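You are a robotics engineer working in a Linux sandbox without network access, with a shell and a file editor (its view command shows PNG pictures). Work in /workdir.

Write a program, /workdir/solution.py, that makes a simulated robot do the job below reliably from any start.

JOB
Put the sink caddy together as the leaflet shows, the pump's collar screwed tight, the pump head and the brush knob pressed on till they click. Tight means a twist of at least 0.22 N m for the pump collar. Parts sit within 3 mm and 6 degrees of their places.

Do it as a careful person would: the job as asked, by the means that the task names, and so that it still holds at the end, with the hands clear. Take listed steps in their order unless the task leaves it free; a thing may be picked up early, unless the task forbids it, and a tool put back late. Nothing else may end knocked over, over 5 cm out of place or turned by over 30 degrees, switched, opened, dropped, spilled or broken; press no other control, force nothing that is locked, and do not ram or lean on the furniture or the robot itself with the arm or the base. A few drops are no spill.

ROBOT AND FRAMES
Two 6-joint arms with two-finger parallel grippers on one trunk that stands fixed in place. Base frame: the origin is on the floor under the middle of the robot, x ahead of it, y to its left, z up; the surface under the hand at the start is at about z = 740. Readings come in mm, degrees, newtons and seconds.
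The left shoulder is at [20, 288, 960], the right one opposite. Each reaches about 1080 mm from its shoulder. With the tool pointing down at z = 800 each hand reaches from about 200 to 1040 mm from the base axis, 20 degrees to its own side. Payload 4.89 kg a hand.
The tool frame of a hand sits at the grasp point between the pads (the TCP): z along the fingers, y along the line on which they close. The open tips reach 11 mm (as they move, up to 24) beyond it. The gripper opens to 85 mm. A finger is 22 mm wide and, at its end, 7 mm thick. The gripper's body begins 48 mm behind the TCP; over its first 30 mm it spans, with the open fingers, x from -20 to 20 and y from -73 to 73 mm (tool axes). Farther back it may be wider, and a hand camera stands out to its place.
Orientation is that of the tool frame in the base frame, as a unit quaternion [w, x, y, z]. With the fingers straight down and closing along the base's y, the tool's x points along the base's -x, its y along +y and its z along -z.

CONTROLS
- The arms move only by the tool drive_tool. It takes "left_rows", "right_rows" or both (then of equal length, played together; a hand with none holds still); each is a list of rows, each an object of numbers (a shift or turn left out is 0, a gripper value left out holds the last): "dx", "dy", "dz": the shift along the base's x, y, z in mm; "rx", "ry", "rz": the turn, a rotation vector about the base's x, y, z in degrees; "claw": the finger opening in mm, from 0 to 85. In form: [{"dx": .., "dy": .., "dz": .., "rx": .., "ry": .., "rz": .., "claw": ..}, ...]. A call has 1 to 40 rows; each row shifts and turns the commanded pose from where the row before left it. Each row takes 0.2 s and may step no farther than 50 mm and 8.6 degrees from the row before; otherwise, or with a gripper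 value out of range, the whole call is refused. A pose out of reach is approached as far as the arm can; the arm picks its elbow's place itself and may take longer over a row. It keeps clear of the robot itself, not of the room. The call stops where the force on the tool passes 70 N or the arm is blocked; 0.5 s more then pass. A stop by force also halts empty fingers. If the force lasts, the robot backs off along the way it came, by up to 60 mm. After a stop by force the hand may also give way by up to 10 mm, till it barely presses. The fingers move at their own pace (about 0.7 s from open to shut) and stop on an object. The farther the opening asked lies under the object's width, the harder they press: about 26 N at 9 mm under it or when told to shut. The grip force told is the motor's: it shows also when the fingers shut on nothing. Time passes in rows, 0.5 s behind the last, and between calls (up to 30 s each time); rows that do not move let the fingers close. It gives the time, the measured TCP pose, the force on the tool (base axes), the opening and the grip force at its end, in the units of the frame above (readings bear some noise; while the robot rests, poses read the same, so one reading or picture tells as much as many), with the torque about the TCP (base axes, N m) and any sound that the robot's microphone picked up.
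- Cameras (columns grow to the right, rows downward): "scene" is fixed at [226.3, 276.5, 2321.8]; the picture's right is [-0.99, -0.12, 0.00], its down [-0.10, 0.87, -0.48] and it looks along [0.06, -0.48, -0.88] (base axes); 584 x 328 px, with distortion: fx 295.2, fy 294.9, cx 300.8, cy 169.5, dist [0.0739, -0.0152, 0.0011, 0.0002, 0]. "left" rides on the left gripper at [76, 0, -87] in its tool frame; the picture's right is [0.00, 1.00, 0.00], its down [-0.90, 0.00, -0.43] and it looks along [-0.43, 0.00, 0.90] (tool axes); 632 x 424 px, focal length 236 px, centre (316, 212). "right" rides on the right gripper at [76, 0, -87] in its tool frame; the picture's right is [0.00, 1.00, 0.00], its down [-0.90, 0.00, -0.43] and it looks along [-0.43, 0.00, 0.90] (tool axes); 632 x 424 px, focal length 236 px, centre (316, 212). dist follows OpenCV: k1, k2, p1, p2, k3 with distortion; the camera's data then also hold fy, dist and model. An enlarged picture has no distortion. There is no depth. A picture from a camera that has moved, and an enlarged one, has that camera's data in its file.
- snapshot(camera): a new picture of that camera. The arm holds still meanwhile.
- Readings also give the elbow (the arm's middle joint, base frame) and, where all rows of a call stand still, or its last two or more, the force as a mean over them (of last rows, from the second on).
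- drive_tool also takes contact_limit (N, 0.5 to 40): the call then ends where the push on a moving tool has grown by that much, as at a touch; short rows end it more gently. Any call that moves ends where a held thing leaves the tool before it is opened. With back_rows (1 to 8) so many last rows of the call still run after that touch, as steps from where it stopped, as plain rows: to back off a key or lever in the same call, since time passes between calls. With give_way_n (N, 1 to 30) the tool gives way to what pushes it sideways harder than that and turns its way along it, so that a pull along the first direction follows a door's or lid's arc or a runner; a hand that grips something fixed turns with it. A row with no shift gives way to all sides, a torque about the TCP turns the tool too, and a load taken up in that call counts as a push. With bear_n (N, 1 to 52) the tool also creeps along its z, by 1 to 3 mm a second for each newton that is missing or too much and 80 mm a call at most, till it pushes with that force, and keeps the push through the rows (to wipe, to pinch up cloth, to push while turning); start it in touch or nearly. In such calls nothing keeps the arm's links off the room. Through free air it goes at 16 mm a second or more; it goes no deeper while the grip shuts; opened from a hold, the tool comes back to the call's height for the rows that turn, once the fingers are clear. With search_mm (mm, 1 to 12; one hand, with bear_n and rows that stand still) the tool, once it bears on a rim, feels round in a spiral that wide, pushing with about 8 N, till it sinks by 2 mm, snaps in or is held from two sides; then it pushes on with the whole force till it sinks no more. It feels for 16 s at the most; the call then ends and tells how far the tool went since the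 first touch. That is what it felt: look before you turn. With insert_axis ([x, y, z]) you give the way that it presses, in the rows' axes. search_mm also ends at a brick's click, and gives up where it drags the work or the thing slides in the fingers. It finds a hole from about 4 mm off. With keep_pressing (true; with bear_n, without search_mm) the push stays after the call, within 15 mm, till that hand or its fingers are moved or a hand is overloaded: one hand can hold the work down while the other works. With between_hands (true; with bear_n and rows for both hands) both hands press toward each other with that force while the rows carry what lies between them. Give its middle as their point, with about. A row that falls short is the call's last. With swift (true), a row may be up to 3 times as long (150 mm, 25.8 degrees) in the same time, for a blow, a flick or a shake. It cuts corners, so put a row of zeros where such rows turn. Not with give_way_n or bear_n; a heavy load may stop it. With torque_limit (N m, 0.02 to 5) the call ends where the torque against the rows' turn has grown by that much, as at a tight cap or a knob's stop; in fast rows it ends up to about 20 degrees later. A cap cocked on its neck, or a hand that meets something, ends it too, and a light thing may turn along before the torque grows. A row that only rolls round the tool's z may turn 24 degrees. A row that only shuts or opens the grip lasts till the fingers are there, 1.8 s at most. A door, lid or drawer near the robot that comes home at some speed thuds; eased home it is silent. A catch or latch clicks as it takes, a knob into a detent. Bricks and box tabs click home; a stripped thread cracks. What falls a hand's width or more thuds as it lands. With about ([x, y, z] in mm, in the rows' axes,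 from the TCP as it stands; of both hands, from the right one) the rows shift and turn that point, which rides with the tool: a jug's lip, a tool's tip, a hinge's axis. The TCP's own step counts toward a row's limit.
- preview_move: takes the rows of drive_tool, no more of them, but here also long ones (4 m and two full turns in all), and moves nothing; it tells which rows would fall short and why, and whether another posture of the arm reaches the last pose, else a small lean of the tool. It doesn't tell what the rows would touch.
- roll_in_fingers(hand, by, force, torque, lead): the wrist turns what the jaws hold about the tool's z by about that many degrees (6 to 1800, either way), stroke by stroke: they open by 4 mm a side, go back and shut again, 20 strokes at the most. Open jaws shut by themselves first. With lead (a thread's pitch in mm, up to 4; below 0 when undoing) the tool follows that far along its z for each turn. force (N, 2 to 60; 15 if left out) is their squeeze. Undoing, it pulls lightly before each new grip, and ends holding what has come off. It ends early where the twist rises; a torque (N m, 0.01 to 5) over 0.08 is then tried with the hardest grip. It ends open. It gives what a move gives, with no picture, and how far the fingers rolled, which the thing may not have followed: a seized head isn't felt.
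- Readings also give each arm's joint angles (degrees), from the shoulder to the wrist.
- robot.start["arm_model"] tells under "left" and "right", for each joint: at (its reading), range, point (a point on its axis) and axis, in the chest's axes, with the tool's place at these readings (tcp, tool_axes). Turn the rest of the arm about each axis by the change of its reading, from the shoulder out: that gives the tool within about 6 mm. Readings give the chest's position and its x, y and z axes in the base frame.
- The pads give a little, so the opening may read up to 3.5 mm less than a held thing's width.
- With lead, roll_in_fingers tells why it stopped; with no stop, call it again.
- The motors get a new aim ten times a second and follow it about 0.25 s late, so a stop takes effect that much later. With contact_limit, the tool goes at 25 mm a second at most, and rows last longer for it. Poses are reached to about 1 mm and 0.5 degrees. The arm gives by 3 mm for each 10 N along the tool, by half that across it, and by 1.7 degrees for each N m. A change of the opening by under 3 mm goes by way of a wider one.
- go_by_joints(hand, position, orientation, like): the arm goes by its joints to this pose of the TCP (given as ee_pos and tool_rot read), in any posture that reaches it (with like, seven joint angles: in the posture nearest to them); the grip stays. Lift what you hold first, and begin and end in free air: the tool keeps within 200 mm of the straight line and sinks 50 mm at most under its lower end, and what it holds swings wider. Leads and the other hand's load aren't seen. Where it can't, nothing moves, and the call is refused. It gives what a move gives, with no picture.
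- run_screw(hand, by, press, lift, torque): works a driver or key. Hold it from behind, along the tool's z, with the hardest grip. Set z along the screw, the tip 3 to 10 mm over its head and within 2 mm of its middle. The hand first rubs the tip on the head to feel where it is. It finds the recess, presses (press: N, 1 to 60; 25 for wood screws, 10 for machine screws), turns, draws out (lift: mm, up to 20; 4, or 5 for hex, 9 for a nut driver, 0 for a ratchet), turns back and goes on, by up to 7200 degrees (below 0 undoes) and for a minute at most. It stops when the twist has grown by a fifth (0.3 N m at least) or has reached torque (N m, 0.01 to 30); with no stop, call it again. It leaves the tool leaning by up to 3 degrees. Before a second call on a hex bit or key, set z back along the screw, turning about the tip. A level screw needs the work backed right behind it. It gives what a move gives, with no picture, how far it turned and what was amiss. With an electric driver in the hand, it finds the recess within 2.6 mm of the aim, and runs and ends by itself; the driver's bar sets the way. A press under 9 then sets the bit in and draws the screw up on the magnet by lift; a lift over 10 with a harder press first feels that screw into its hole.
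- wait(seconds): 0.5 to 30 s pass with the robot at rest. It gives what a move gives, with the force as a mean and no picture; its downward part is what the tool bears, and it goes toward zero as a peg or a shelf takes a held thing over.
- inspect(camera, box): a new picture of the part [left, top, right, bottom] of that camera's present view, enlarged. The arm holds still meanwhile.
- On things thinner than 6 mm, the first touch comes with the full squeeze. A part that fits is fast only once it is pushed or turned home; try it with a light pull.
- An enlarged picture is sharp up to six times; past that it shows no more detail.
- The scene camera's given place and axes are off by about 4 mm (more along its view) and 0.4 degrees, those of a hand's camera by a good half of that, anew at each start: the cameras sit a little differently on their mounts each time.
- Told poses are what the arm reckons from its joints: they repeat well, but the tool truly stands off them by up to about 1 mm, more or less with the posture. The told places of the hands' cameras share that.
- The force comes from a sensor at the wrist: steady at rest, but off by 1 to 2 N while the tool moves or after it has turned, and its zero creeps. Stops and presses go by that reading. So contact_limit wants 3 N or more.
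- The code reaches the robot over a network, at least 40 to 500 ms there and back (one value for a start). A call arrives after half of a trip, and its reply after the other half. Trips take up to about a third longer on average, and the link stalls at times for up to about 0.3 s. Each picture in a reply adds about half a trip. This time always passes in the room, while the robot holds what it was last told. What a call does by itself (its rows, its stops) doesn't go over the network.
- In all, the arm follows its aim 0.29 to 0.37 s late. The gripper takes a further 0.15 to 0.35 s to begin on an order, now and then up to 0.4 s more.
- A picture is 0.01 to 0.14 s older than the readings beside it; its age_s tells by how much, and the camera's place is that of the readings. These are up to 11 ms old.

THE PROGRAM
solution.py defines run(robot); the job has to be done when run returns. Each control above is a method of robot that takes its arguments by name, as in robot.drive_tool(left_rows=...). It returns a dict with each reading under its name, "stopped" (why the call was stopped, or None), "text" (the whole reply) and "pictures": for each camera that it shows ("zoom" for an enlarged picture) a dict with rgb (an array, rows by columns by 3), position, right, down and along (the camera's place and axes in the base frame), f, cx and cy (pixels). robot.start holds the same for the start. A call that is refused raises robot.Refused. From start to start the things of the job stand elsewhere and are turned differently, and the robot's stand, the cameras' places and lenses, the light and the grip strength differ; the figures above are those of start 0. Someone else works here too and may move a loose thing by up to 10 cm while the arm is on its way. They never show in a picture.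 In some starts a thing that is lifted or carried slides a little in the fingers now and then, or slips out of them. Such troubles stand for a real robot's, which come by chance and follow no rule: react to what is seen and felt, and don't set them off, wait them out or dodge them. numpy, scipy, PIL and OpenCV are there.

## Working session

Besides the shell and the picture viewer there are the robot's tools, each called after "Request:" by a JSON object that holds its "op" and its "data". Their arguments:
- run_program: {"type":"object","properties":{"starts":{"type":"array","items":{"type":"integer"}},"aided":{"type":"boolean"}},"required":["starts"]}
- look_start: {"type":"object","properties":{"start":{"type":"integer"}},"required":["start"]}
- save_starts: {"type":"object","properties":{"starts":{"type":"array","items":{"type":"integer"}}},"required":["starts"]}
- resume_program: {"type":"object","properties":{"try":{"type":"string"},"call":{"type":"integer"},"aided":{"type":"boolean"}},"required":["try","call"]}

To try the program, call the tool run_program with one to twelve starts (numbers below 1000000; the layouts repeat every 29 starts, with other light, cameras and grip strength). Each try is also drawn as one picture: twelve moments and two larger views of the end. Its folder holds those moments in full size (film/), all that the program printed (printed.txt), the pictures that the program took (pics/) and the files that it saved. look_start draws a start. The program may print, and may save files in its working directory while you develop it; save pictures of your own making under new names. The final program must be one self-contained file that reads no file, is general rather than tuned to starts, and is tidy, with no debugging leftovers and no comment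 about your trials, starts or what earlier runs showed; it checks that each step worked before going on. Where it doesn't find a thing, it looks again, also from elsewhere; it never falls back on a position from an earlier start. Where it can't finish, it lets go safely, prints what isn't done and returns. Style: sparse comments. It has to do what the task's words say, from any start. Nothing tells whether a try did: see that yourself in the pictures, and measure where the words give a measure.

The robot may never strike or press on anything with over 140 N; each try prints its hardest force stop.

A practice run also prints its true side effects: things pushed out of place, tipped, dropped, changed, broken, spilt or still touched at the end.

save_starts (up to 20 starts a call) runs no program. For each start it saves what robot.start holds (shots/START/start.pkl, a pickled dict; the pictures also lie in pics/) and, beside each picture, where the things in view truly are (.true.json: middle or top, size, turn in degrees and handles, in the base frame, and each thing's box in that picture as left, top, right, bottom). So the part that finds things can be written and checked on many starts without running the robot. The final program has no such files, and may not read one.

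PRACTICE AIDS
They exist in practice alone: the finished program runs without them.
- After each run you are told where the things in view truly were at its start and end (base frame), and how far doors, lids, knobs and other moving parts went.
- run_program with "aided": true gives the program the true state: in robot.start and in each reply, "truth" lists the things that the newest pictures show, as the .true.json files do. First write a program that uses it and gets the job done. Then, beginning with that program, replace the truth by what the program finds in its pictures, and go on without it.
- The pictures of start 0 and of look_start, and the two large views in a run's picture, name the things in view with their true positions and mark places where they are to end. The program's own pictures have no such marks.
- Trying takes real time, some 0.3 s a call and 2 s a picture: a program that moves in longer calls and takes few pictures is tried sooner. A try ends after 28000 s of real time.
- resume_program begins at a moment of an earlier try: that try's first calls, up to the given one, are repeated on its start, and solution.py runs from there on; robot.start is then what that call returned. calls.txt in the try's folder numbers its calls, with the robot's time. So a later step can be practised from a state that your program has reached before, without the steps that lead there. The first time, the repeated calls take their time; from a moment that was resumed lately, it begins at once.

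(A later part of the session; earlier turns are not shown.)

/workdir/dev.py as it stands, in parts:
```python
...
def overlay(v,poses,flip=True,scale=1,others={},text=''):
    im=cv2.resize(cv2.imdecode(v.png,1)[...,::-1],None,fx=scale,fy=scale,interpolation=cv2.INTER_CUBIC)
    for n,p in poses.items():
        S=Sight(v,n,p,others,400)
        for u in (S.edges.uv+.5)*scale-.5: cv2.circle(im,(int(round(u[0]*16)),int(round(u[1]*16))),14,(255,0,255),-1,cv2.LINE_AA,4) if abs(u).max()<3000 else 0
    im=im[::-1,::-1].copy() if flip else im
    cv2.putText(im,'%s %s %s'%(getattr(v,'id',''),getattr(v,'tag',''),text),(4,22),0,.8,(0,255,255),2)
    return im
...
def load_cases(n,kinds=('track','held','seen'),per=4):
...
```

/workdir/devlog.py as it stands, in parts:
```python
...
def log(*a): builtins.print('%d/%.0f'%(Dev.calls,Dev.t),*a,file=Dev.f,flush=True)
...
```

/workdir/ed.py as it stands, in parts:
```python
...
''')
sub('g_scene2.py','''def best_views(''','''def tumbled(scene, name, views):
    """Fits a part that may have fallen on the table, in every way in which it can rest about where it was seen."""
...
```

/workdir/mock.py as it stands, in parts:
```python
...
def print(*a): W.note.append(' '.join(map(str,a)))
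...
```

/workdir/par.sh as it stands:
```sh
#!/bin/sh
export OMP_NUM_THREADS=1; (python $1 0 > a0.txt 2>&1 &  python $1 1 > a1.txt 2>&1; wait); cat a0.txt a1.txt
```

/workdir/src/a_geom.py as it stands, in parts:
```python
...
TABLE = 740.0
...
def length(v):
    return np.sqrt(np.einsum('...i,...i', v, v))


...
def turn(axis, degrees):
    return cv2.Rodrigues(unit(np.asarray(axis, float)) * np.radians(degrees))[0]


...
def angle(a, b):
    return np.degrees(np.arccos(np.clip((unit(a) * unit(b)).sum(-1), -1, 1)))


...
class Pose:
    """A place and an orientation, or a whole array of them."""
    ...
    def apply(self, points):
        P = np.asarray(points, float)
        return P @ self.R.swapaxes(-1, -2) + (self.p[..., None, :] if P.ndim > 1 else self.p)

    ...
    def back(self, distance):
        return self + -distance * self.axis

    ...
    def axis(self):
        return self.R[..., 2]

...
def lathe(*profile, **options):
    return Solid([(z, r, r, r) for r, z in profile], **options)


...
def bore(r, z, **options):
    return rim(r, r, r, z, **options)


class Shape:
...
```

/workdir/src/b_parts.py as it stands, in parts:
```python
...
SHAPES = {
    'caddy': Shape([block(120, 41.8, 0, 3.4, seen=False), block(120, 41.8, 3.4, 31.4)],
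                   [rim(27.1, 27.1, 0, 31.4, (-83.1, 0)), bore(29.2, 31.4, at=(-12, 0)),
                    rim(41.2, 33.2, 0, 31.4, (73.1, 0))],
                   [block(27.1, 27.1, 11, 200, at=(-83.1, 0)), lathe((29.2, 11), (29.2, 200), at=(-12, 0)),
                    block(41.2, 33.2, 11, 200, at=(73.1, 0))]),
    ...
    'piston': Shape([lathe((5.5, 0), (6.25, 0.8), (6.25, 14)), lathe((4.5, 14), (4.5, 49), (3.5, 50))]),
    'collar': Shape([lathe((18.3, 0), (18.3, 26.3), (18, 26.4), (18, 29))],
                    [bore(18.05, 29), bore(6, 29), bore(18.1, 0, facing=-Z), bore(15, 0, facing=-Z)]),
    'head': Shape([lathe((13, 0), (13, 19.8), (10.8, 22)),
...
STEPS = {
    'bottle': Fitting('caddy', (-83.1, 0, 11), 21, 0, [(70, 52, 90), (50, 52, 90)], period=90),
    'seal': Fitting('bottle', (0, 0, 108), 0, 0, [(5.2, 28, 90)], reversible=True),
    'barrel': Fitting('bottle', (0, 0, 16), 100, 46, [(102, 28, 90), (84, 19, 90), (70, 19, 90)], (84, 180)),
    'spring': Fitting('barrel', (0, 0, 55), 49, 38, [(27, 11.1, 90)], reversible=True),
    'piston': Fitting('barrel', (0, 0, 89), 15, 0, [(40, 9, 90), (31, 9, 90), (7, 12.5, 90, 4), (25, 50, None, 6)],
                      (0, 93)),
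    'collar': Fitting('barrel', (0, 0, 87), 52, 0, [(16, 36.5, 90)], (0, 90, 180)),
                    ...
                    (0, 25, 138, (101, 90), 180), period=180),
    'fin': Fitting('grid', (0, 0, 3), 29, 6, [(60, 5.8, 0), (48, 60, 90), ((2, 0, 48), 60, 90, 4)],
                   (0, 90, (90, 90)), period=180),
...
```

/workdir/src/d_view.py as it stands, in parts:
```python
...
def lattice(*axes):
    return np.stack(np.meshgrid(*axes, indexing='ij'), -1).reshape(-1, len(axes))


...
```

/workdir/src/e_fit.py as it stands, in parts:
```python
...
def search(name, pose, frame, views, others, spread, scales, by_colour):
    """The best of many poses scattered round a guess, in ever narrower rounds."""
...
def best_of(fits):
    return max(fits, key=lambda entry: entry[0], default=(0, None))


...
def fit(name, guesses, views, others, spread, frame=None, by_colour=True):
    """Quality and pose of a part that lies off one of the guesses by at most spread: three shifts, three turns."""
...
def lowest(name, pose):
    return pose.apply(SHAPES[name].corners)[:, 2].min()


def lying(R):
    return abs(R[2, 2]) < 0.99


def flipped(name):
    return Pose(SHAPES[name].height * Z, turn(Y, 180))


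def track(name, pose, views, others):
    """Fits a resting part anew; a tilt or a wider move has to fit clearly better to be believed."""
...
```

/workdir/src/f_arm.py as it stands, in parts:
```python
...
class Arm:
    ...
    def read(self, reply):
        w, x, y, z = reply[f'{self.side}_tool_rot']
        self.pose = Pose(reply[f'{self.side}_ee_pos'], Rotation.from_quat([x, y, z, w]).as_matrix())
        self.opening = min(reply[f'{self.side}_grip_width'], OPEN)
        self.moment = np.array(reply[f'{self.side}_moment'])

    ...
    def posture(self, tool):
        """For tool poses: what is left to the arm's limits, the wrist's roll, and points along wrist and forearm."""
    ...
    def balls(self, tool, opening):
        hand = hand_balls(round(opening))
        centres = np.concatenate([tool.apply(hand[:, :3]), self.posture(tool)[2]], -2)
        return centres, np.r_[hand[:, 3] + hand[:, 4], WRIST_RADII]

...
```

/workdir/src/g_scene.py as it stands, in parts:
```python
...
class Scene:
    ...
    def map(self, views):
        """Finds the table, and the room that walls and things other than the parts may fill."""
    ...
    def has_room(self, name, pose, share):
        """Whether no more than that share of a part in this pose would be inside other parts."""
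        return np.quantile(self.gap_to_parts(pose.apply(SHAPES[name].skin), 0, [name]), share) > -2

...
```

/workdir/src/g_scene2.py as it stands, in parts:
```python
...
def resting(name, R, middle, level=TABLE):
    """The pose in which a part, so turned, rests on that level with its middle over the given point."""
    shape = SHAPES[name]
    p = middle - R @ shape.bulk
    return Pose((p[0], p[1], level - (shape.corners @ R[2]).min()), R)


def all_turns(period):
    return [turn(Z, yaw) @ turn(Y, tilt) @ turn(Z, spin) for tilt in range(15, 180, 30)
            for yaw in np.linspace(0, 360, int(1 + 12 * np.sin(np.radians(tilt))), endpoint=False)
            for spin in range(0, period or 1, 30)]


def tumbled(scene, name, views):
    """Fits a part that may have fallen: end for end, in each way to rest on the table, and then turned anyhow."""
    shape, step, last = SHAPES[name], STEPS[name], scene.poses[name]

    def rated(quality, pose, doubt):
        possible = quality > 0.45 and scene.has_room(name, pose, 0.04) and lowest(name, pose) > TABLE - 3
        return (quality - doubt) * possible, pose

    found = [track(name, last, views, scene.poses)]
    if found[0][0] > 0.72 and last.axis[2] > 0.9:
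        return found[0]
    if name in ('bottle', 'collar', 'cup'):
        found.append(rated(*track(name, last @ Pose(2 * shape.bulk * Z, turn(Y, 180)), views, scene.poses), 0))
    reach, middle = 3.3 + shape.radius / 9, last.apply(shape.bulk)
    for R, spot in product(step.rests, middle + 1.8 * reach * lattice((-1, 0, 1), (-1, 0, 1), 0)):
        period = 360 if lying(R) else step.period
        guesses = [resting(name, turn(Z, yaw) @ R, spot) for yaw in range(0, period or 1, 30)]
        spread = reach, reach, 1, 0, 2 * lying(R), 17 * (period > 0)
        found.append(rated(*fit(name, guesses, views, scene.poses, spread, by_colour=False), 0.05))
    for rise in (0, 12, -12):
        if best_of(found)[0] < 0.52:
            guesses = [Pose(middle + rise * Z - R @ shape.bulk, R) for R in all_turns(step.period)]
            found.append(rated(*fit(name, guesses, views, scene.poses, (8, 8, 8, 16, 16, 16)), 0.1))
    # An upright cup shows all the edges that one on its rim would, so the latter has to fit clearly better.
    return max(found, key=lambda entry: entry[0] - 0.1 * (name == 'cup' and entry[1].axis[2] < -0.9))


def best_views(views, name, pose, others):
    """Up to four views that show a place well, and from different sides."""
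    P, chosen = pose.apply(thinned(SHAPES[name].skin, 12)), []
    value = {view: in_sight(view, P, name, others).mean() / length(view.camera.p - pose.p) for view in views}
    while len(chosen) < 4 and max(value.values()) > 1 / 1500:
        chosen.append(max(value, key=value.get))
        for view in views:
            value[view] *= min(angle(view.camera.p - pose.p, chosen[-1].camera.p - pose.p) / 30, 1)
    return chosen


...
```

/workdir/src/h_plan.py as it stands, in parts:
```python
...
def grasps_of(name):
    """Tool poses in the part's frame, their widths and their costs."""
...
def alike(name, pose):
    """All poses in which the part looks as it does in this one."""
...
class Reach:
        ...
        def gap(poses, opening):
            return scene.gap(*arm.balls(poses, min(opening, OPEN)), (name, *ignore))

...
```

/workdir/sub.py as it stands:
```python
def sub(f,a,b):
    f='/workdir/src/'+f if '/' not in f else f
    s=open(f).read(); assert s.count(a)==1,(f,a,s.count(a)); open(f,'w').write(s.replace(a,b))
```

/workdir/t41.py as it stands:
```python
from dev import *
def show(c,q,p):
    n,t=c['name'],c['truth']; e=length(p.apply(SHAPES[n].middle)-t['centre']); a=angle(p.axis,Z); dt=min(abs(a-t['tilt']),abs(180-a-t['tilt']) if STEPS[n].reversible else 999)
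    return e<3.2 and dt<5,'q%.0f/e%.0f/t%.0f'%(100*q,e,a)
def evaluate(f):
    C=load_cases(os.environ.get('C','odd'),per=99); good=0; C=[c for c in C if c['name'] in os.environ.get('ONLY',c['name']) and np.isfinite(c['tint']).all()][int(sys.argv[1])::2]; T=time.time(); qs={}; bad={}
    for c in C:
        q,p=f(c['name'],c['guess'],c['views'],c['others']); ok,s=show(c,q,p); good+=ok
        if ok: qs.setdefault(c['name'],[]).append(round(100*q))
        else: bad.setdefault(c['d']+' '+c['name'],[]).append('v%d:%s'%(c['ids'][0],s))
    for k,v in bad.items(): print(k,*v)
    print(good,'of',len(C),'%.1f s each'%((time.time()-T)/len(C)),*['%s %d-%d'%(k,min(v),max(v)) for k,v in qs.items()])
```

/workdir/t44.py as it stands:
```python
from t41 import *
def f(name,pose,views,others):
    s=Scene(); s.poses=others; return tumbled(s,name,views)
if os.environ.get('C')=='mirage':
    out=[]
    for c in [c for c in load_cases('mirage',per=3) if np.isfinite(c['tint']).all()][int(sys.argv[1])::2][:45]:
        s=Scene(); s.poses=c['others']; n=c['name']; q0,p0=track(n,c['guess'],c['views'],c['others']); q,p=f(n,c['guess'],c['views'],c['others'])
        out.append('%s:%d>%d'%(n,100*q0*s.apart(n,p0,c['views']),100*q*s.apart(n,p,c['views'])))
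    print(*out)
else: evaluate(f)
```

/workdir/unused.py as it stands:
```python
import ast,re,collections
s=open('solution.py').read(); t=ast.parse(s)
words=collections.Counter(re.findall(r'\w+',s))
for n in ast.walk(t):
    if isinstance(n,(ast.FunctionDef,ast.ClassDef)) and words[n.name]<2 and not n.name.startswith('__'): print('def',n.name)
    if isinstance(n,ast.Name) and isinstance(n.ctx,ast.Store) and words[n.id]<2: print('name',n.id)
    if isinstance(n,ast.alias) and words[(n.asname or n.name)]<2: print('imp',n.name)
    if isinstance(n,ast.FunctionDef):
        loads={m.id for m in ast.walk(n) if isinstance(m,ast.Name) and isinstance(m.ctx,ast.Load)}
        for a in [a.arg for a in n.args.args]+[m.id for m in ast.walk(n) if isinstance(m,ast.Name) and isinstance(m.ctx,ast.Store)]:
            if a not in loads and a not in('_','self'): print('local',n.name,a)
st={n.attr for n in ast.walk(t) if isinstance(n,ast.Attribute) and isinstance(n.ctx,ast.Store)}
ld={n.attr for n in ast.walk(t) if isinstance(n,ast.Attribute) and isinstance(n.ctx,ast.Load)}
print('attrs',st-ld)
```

View /workdir/o.png

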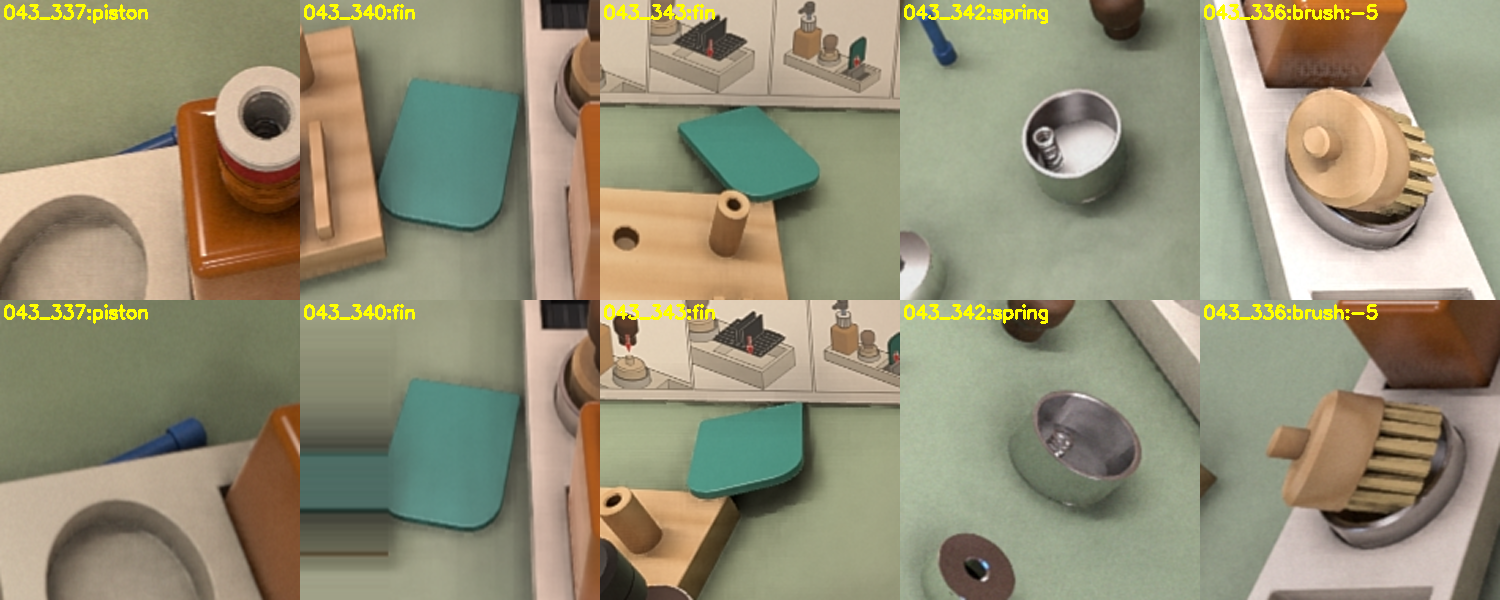

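```bash
cd /workdir && python - <<'E'
from sub import sub
sub('b_parts.py','((2, 0, 48), 60, 90, 4)],','((2, 0, 48), 60, 90, 4),\n                                              (37.3, 74.6, None, 6), ((2, 0, 37.3), 74.6, None, 8)],')
sub('g_scene2.py','''    if name in ('bottle', 'collar', 'cup'):
        found.append(rated(*track(name, last @ Pose(2 * shape.bulk * Z, turn(Y, 180)), views, scene.poses), 0))
''','')
sub('g_scene2.py','''    # An upright cup shows all the edges that one on its rim would, so the latter has to fit clearly better.
    return max(found, key=lambda entry: entry[0] - 0.1 * (name == 'cup' and entry[1].axis[2] < -0.9))
''','''    end_for_end = best_of(found)[1] @ Pose(2 * shape.points.mean(0) * Z, turn(Y, 180))
    found.append(rated(*fit(name, [end_for_end] * 4, views, scene.poses, (7, 7, 7, 8, 8, 8), by_colour=False), 0.05))
    # Upright, some parts show all the edges that they would upside down, so the latter has to fit clearly better.
    return max(found, key=lambda entry: entry[0] - 0.1 * (entry[1].axis[2] < -0.9))
''')
sub('g_scene2.py','fallen: end for end, in each way to rest on the table, and then turned anyhow.','fallen: in each way to rest on the table, then turned anyhow, then end for end.')
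E
cat >> t49.py <<'E'
        arm=j.arms[0]
        for arm in j.arms:
            G,W,C=grasps_of(n); T=alike(n,j.poses[n])[None]@G[:,None]; ok=(angle(T.axis,-Z)<67)&(abs(T.R[...,2,1])<.55); T=T[ok]; W=np.broadcast_to(W[:,None],ok.shape)[ok]
            left=np.minimum(arm.posture(T)[0],arm.posture(T.back(60))[0]); T,W=T[left>0],W[left>0]; res=[]
            for t,w in zip(T,W):
                g=np.array([j.scene.gap(*arm.balls(t.back(d),min(w+e,85)),[n]) for d,e in((0,0),(0,7),(35,7),(60,7))]); k=np.unravel_index(g.argmin(),g.shape)
                res.append((round(g.min(),1),int(w),int(angle(t.axis,-Z)),int(k[0]),int(k[1])))
            print(arm.side,len(T),[tuple(map(float,r)) for r in sorted(res)[-4:]])
E
L="043_337:piston:2 043_340:fin:-5 043_343:fin:-4 043_337:piston:4" ./par.sh t49.py | grep -v "^\[\|^ \[" | sed 's/np.float64//g'
```

```text
043_337:piston:2 q0.76 ['NONE None']
() [(inf), (inf)]
('rack',) [(inf), (inf)]
('fin',) [(inf), (inf)]
('rack', 'fin') [(inf), (inf)]
('bottle', 'seal') [(inf), (inf)]
('caddy', 'rack') [(1.5), (1.6)]
left 1450 [(-2.8, 50.0, 15.0, 0.0, 0.0), (-2.8, 50.0, 15.0, 0.0, 0.0), (-2.8, 50.0, 15.0, 0.0, 0.0), (-2.8, 50.0, 15.0, 0.0, 0.0)]
right 1368 [(-6.6, 12.0, 18.0, 1.0, 36.0), (-6.6, 12.0, 18.0, 1.0, 47.0), (-6.6, 12.0, 30.0, 1.0, 36.0), (-6.6, 12.0, 30.0, 1.0, 47.0)]
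043_343:fin:-4 q0.82 ['NONE None']
() [(inf), (inf)]
('rack',) [(inf), (inf)]
('fin',) [(inf), (inf)]
('rack', 'fin') [(inf), (inf)]
('bottle', 'seal') [(inf), (inf)]
('caddy', 'rack') [(1.6), (1.6)]
left 103 [(-15.0, 74.0, 54.0, 1.0, 89.0), (-6.9, 60.0, 16.0, 1.0, 1.0), (-5.0, 60.0, 16.0, 1.0, 1.0), (-5.0, 60.0, 16.0, 1.0, 24.0)]
right 30 [(-31.2, 60.0, 31.0, 3.0, 124.0), (-30.8, 60.0, 31.0, 0.0, 128.0), (-30.1, 60.0, 31.0, 0.0, 128.0), (-29.8, 60.0, 31.0, 0.0, 128.0)]
043_340:fin:-5 q0.87 ['c31 w75 t15>15 part t90', 'c13 w60 t45>45 part t0', 'c2 w60 t15>15 part t0']
043_337:piston:4 q0.83 ['NONE None']
() [(inf), (inf)]
('rack',) [(inf), (inf)]
('fin',) [(inf), (inf)]
('rack', 'fin') [(inf), (inf)]
('bottle', 'seal') [(inf), (inf)]
('caddy', 'rack') [(2.0), (2.1)]
left 1468 [(-4.0, 50.0, 15.0, 0.0, 0.0), (-4.0, 50.0, 15.0, 0.0, 0.0), (-4.0, 50.0, 15.0, 0.0, 0.0), (-4.0, 50.0, 15.0, 0.0, 0.0)]
right 1366 [(-4.7, 50.0, 4.0, 0.0, 123.0), (-4.7, 50.0, 4.0, 0.0, 123.0), (-4.7, 50.0, 4.0, 0.0, 123.0), (-4.7, 50.0, 4.0, 0.0, 123.0)]
```

```bash
cd /workdir && python - <<'E'
from sub import sub
sub('b_parts.py','''(7, 12.5, 90, 4), (25, 50, None, 6)],
                      (0, 93)),''','''(7, 12.5, 90, 4),
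                                                    (25, 50, None, 6), ((4, 0, 25), 50, None, 9)], (0, 93)),''')
E
L="043_337:piston:2 043_337:piston:4" ./par.sh t49.py | grep "^04\|^left"; python - <<'E'
import glob,re
from collections import Counter
n=0;out=[]
for d in sorted(glob.glob('runs/03[2-9]*')):
    try: L=open(d+'/log.txt').read()
    except: continue
    if 'STAGED' in L: continue
    n+=1; ev=re.findall(r'PRINT (\w+): the \w+ (slipped)',L); 
    if ev or 'not done' in L: out.append(d[5:8]+'_'+d.split('start')[1]+':'+','.join(e[0] for e in ev)+('' if 'not done' not in L else ' FAIL '+re.search(r'not done: (\w+)',L)[1]))
print(n,*out,sep='; ')
E
```

```text
043_337:piston:2 q0.76 ['c26 w50 t15>3 part t93', 'c7 w9 t48>45 part t0']
043_337:piston:4 q0.83 ['NONE None']
left 2188 [(-1.6, 50.0, 15.0, 1.0, 24.0), (-1.1, 50.0, 15.0, 0.0, 0.0), (-0.6, 50.0, 15.0, 1.0, 24.0), (-0.5, 50.0, 15.0, 0.0, 0.0)]
61; 032_176: FAIL spring; 033_183:head; 034_183:head FAIL head; 035_183:knob; 035_221:cup; 035_223:brush; 037_254:seal; 039_277:bottle,brush; 039_279:spring,grid; 039_282:cup; 039_284:seal,barrel; 039_287:brush
```

```bash
cd /workdir && python - <<'E'
s=open('src/g_scene2.py').read()
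a=s.index('def tumbled'); b=s.index('def best_views')
s=s[:a]+'''def tumbled(scene, name, views):
    """Fits a part that may have fallen: in each way to rest on the table, then turned anyhow, then end for end."""
    shape, step, last = SHAPES[name], STEPS[name], scene.poses[name]
    found = [track(name, last, views, scene.poses)]

    def consider(guesses, spread, doubt, by_colour=False):
        quality, pose = fit(name, guesses, views, scene.poses, spread, by_colour=by_colour)
        if quality > 0.45 and scene.has_room(name, pose, 0.04) and lowest(name, pose) > TABLE - 3:
            found.append((quality - doubt, pose))

    reach, middle = 3.3 + shape.radius / 9, last.apply(shape.bulk)
    for R, spot in product(step.rests, middle + 1.8 * reach * lattice((-1, 0, 1), (-1, 0, 1), 0)):
        period = 360 if lying(R) else step.period
        consider([resting(name, turn(Z, yaw) @ R, spot) for yaw in range(0, period or 1, 30)],
                 (reach, reach, 1, 0, 2 * lying(R), 17 * (period > 0)), 0.05)
    for rise in (0, 12, -12):
        if best_of(found)[0] < 0.58:
            consider([Pose(middle + rise * Z - R @ shape.bulk, R) for R in all_turns(step.period)],
                     (8, 8, 8, 16, 16, 16), 0.1, by_colour=True)
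    consider([best_of(found)[1] @ Pose(share * shape.height * Z, turn(Y, 180)) for share in np.arange(0.7, 1.6, 0.06)],
             (3, 3, 3, 6, 6, 6), 0.04)
    # With the open end up, a part shows all the edges that it would with the closed one up, which so counts for less.
    upside_down = 0.12 if name == 'collar' else -0.1
    return max(found, key=lambda entry: entry[0] + upside_down * (entry[1].axis[2] < -0.9))


'''+s[b:]
open('src/g_scene2.py','w').write(s)
E
cat > t45.py <<'E'
from t41 import *
for n in list(STEPS)[int(sys.argv[1])::2]:
    out=[];N=0
    for c in [c for c in load_cases(n,kinds=('track',),per=3) if np.isfinite(c['tint']).all() and c['real']][-20:]:
        s=Scene(); s.poses=c['others']; q0,p0=track(n,c['guess'],c['views'],c['others']); q,p=tumbled(s,n,c['views']); N+=1
        if length(p.p-p0.p)>1e-6: out.append('%s %s>%s'%(c['d'],show(c,q0,p0)[1],show(c,q,p)[1]))
    print(n,N,*out,flush=True)
E
( (PER=3 ./par.sh t44.py; ./par.sh t45.py; echo END) > o1.txt 2>&1 &) ; sleep 570
```

```text
(no output)
```

```bash
cd /workdir; for i in $(seq 57); do grep -q END o1.txt && break; sleep 10; done; grep -v "nix/store\|  ret" o1.txt
```

```text
043_335 head v205:q28/e4/t106
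043_336 collar v204:q68/e1/t0
043_336 brush v344:q35/e6/t0
043_343 collar v220:q33/e9/t99
106 of 110 5.1 s each barrel 73-85 head 54-73 spring 36-49 piston 63-86 seal 72-78 knob 49-59 bottle 67-80 cup 62-62 collar 53-64 fin 53-77 brush 58-75 grid 67-67
040_295 knob v271:q46/e3/t88
041_323 head v219:q65/e2/t1
041_332 head v254:q25/e13/t103
043_336 collar v204:q68/e1/t0
043_336 brush v346:q35/e19/t178
043_343 collar v220:q33/e9/t99
104 of 110 5.4 s each barrel 75-85 spring 32-50 head 54-79 knob 51-67 brush 65-73 seal 76-84 bottle 70-77 piston 71-84 cup 64-64 fin 68-74 collar 50-62 grid 60-60
```

```bash
cd /workdir; for i in $(seq 45); do grep -q END o1.txt && break; sleep 10; done; tail -13 o1.txt | cut -c1-300; cat > t51.py <<'E'
from t41 import *
ims=[]
for c in [c for c in load_cases('odd',per=3) if c['name'] in('collar','head') and c['truth']['tilt']>170]:
    n=c['name']; m=np.array(c['truth']['centre'])
    F=[fit(n,[Pose(m-r@SHAPES[n].middle,r) for y in range(0,STEPS[n].period or 1,15) for r in [turn(Z,y)@turn(Y,t)]],c['views'],c['others'],(3,3,1.5,0,0,9*(n=='head')),by_colour=False) for t in (0,180)]
    print(c['d'],n,c['ids'][0],'%.2f/%.2f'%(F[0][0],F[1][0]),end='; ')
    if c['ids'][0] in(204,219) and len(ims)<4: ims+=[cv2.resize(overlay(v,{n:F[1][1]},others=c['others']),(380,255)) for v in c['views']]
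cv2.imwrite('o.png',np.hstack(ims))
E
OMP_NUM_THREADS=1 python t51.py
```

```text
bottle 20
barrel 20
piston 20
head 20
brush 20
grid 20
seal 20
spring 20 032_176 q46/e1/t93>q49/e1/t90
collar 20
cup 20
knob 20
fin 20
END
040_291 head 443 0.42/0.73; 040_295 head 187 0.55/0.78; 041_319 head 232 0.53/0.71; 041_323 head 219 0.69/0.78; 043_336 collar 204 0.68/0.56; 043_336 collar 204 0.68/0.56; 043_336 collar 237 0.68/0.55; 043_336 head 286 0.54/0.73; 043_339 head 208 0.56/0.73; 043_343 head 275 0.57/0.73; 043_345 head 240 0.51/0.66; 043_345 head 245 0.54/0.68; 
```

View /workdir/o.png

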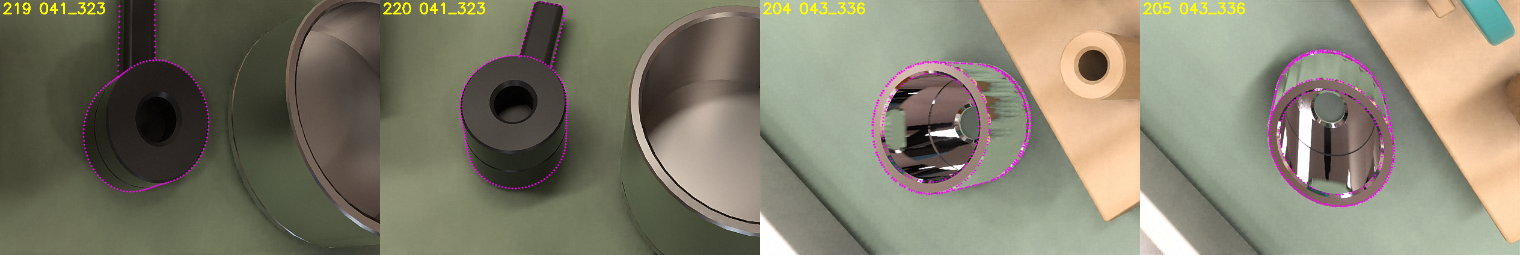

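```bash
cd /workdir; cat > t52.py <<'E'
from t41 import *
C=[c for c in load_cases('odd',per=3) if c['name']=='collar' and c['truth']['tilt']>170][1:]
for z in (-.7,0,.7):
  for ro in (17.4,17.8,18.2):
    out=[]
    for ri in (14.2,14.6,15,15.4,15.8):
        SHAPES['collar']=Shape([lathe((ro, z), (18.3,z+.5),(18.3, 26.3), (18, 26.4), (18, 29))],[bore(18.05, 29), bore(6, 29), bore(ro, z, facing=-Z), bore(ri, z, facing=-Z)])
        out.append(np.mean([fit('collar',[Pose((*c['truth']['centre'][:2],TABLE+29),turn(Y,180))],c['views'],c['others'],(2,2,1.5,0,0,0),by_colour=False)[0] for c in C]))
    print(z,ro,np.round(out,2))
E
OMP_NUM_THREADS=1 python t52.py
```

```text
-0.7 17.4 [0.52 0.52 0.52 0.54 0.52]
-0.7 17.8 [0.57 0.58 0.57 0.6  0.59]
-0.7 18.2 [0.5  0.54 0.53 0.52 0.53]
0 17.4 [0.56 0.56 0.58 0.58 0.56]
0 17.8 [0.57 0.6  0.59 0.61 0.6 ]
0 18.2 [0.54 0.58 0.57 0.58 0.57]
0.7 17.4 [0.55 0.56 0.57 0.56 0.56]
0.7 17.8 [0.6  0.62 0.62 0.63 0.62]
0.7 18.2 [0.56 0.58 0.59 0.59 0.58]
```

```bash
cd /workdir; python - <<'E'
from sub import sub
sub('b_parts.py','bore(18.1, 0, facing=-Z), bore(15, 0, facing=-Z)','bore(17.8, 0, facing=-Z), bore(15.4, 0, facing=-Z)')
sub('b_parts.py',"lathe((18.3, 0), (18.3, 26.3)","lathe((17.8, 0), (18.3, 0.5), (18.3, 26.3)")
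sub('g_scene2.py',"""    # With the open end up, a part shows all the edges that it would with the closed one up, which so counts for less.
    upside_down = 0.12 if name == 'collar' else -0.1
""","""    # The plainer end of a part fits pictures of either end, so it has to fit clearly better.
    upside_down = {'collar': 0.15, 'cup': -0.1, 'brush': -0.1}.get(name, 0)
""")
E
cat > t52.py <<'E'
from t41 import *
n='collar'; out=[]
for c in [c for c in load_cases(n,kinds=('track',),per=1) if lowest(n,c['p'])<TABLE+6 and c['truth']['tilt']<5]+[c for c in load_cases('odd',per=3) if c['name']=='collar' and c['truth']['tilt']>170][1:]:
    g=Pose(np.array(c['truth']['centre'])-SHAPES[n].middle)
    qs=[fit(n,[h],c['views'],c['others'],(3,3,2,0,0,0),by_colour=False)[0] for h in (g,g@flipped(n))]
    out.append('%s%d-%d'%('D' if c['truth']['tilt']>90 else '',100*qs[0],100*(qs[0]-qs[1])))
print(*out)
E
OMP_NUM_THREADS=1 python t52.py;  awk 'length>120' src/*.py; python unused.py; ./build.sh
```

```text
71-32 72-31 74-30 71-26 59-22 69-26 73-33 68-27 74-30 67-28 70-25 72-26 64-28 69-28 76-30 78-31 70-29 69-27 63-27 D65-3 D66-5
def true_pose
local take s
attrs set()
```

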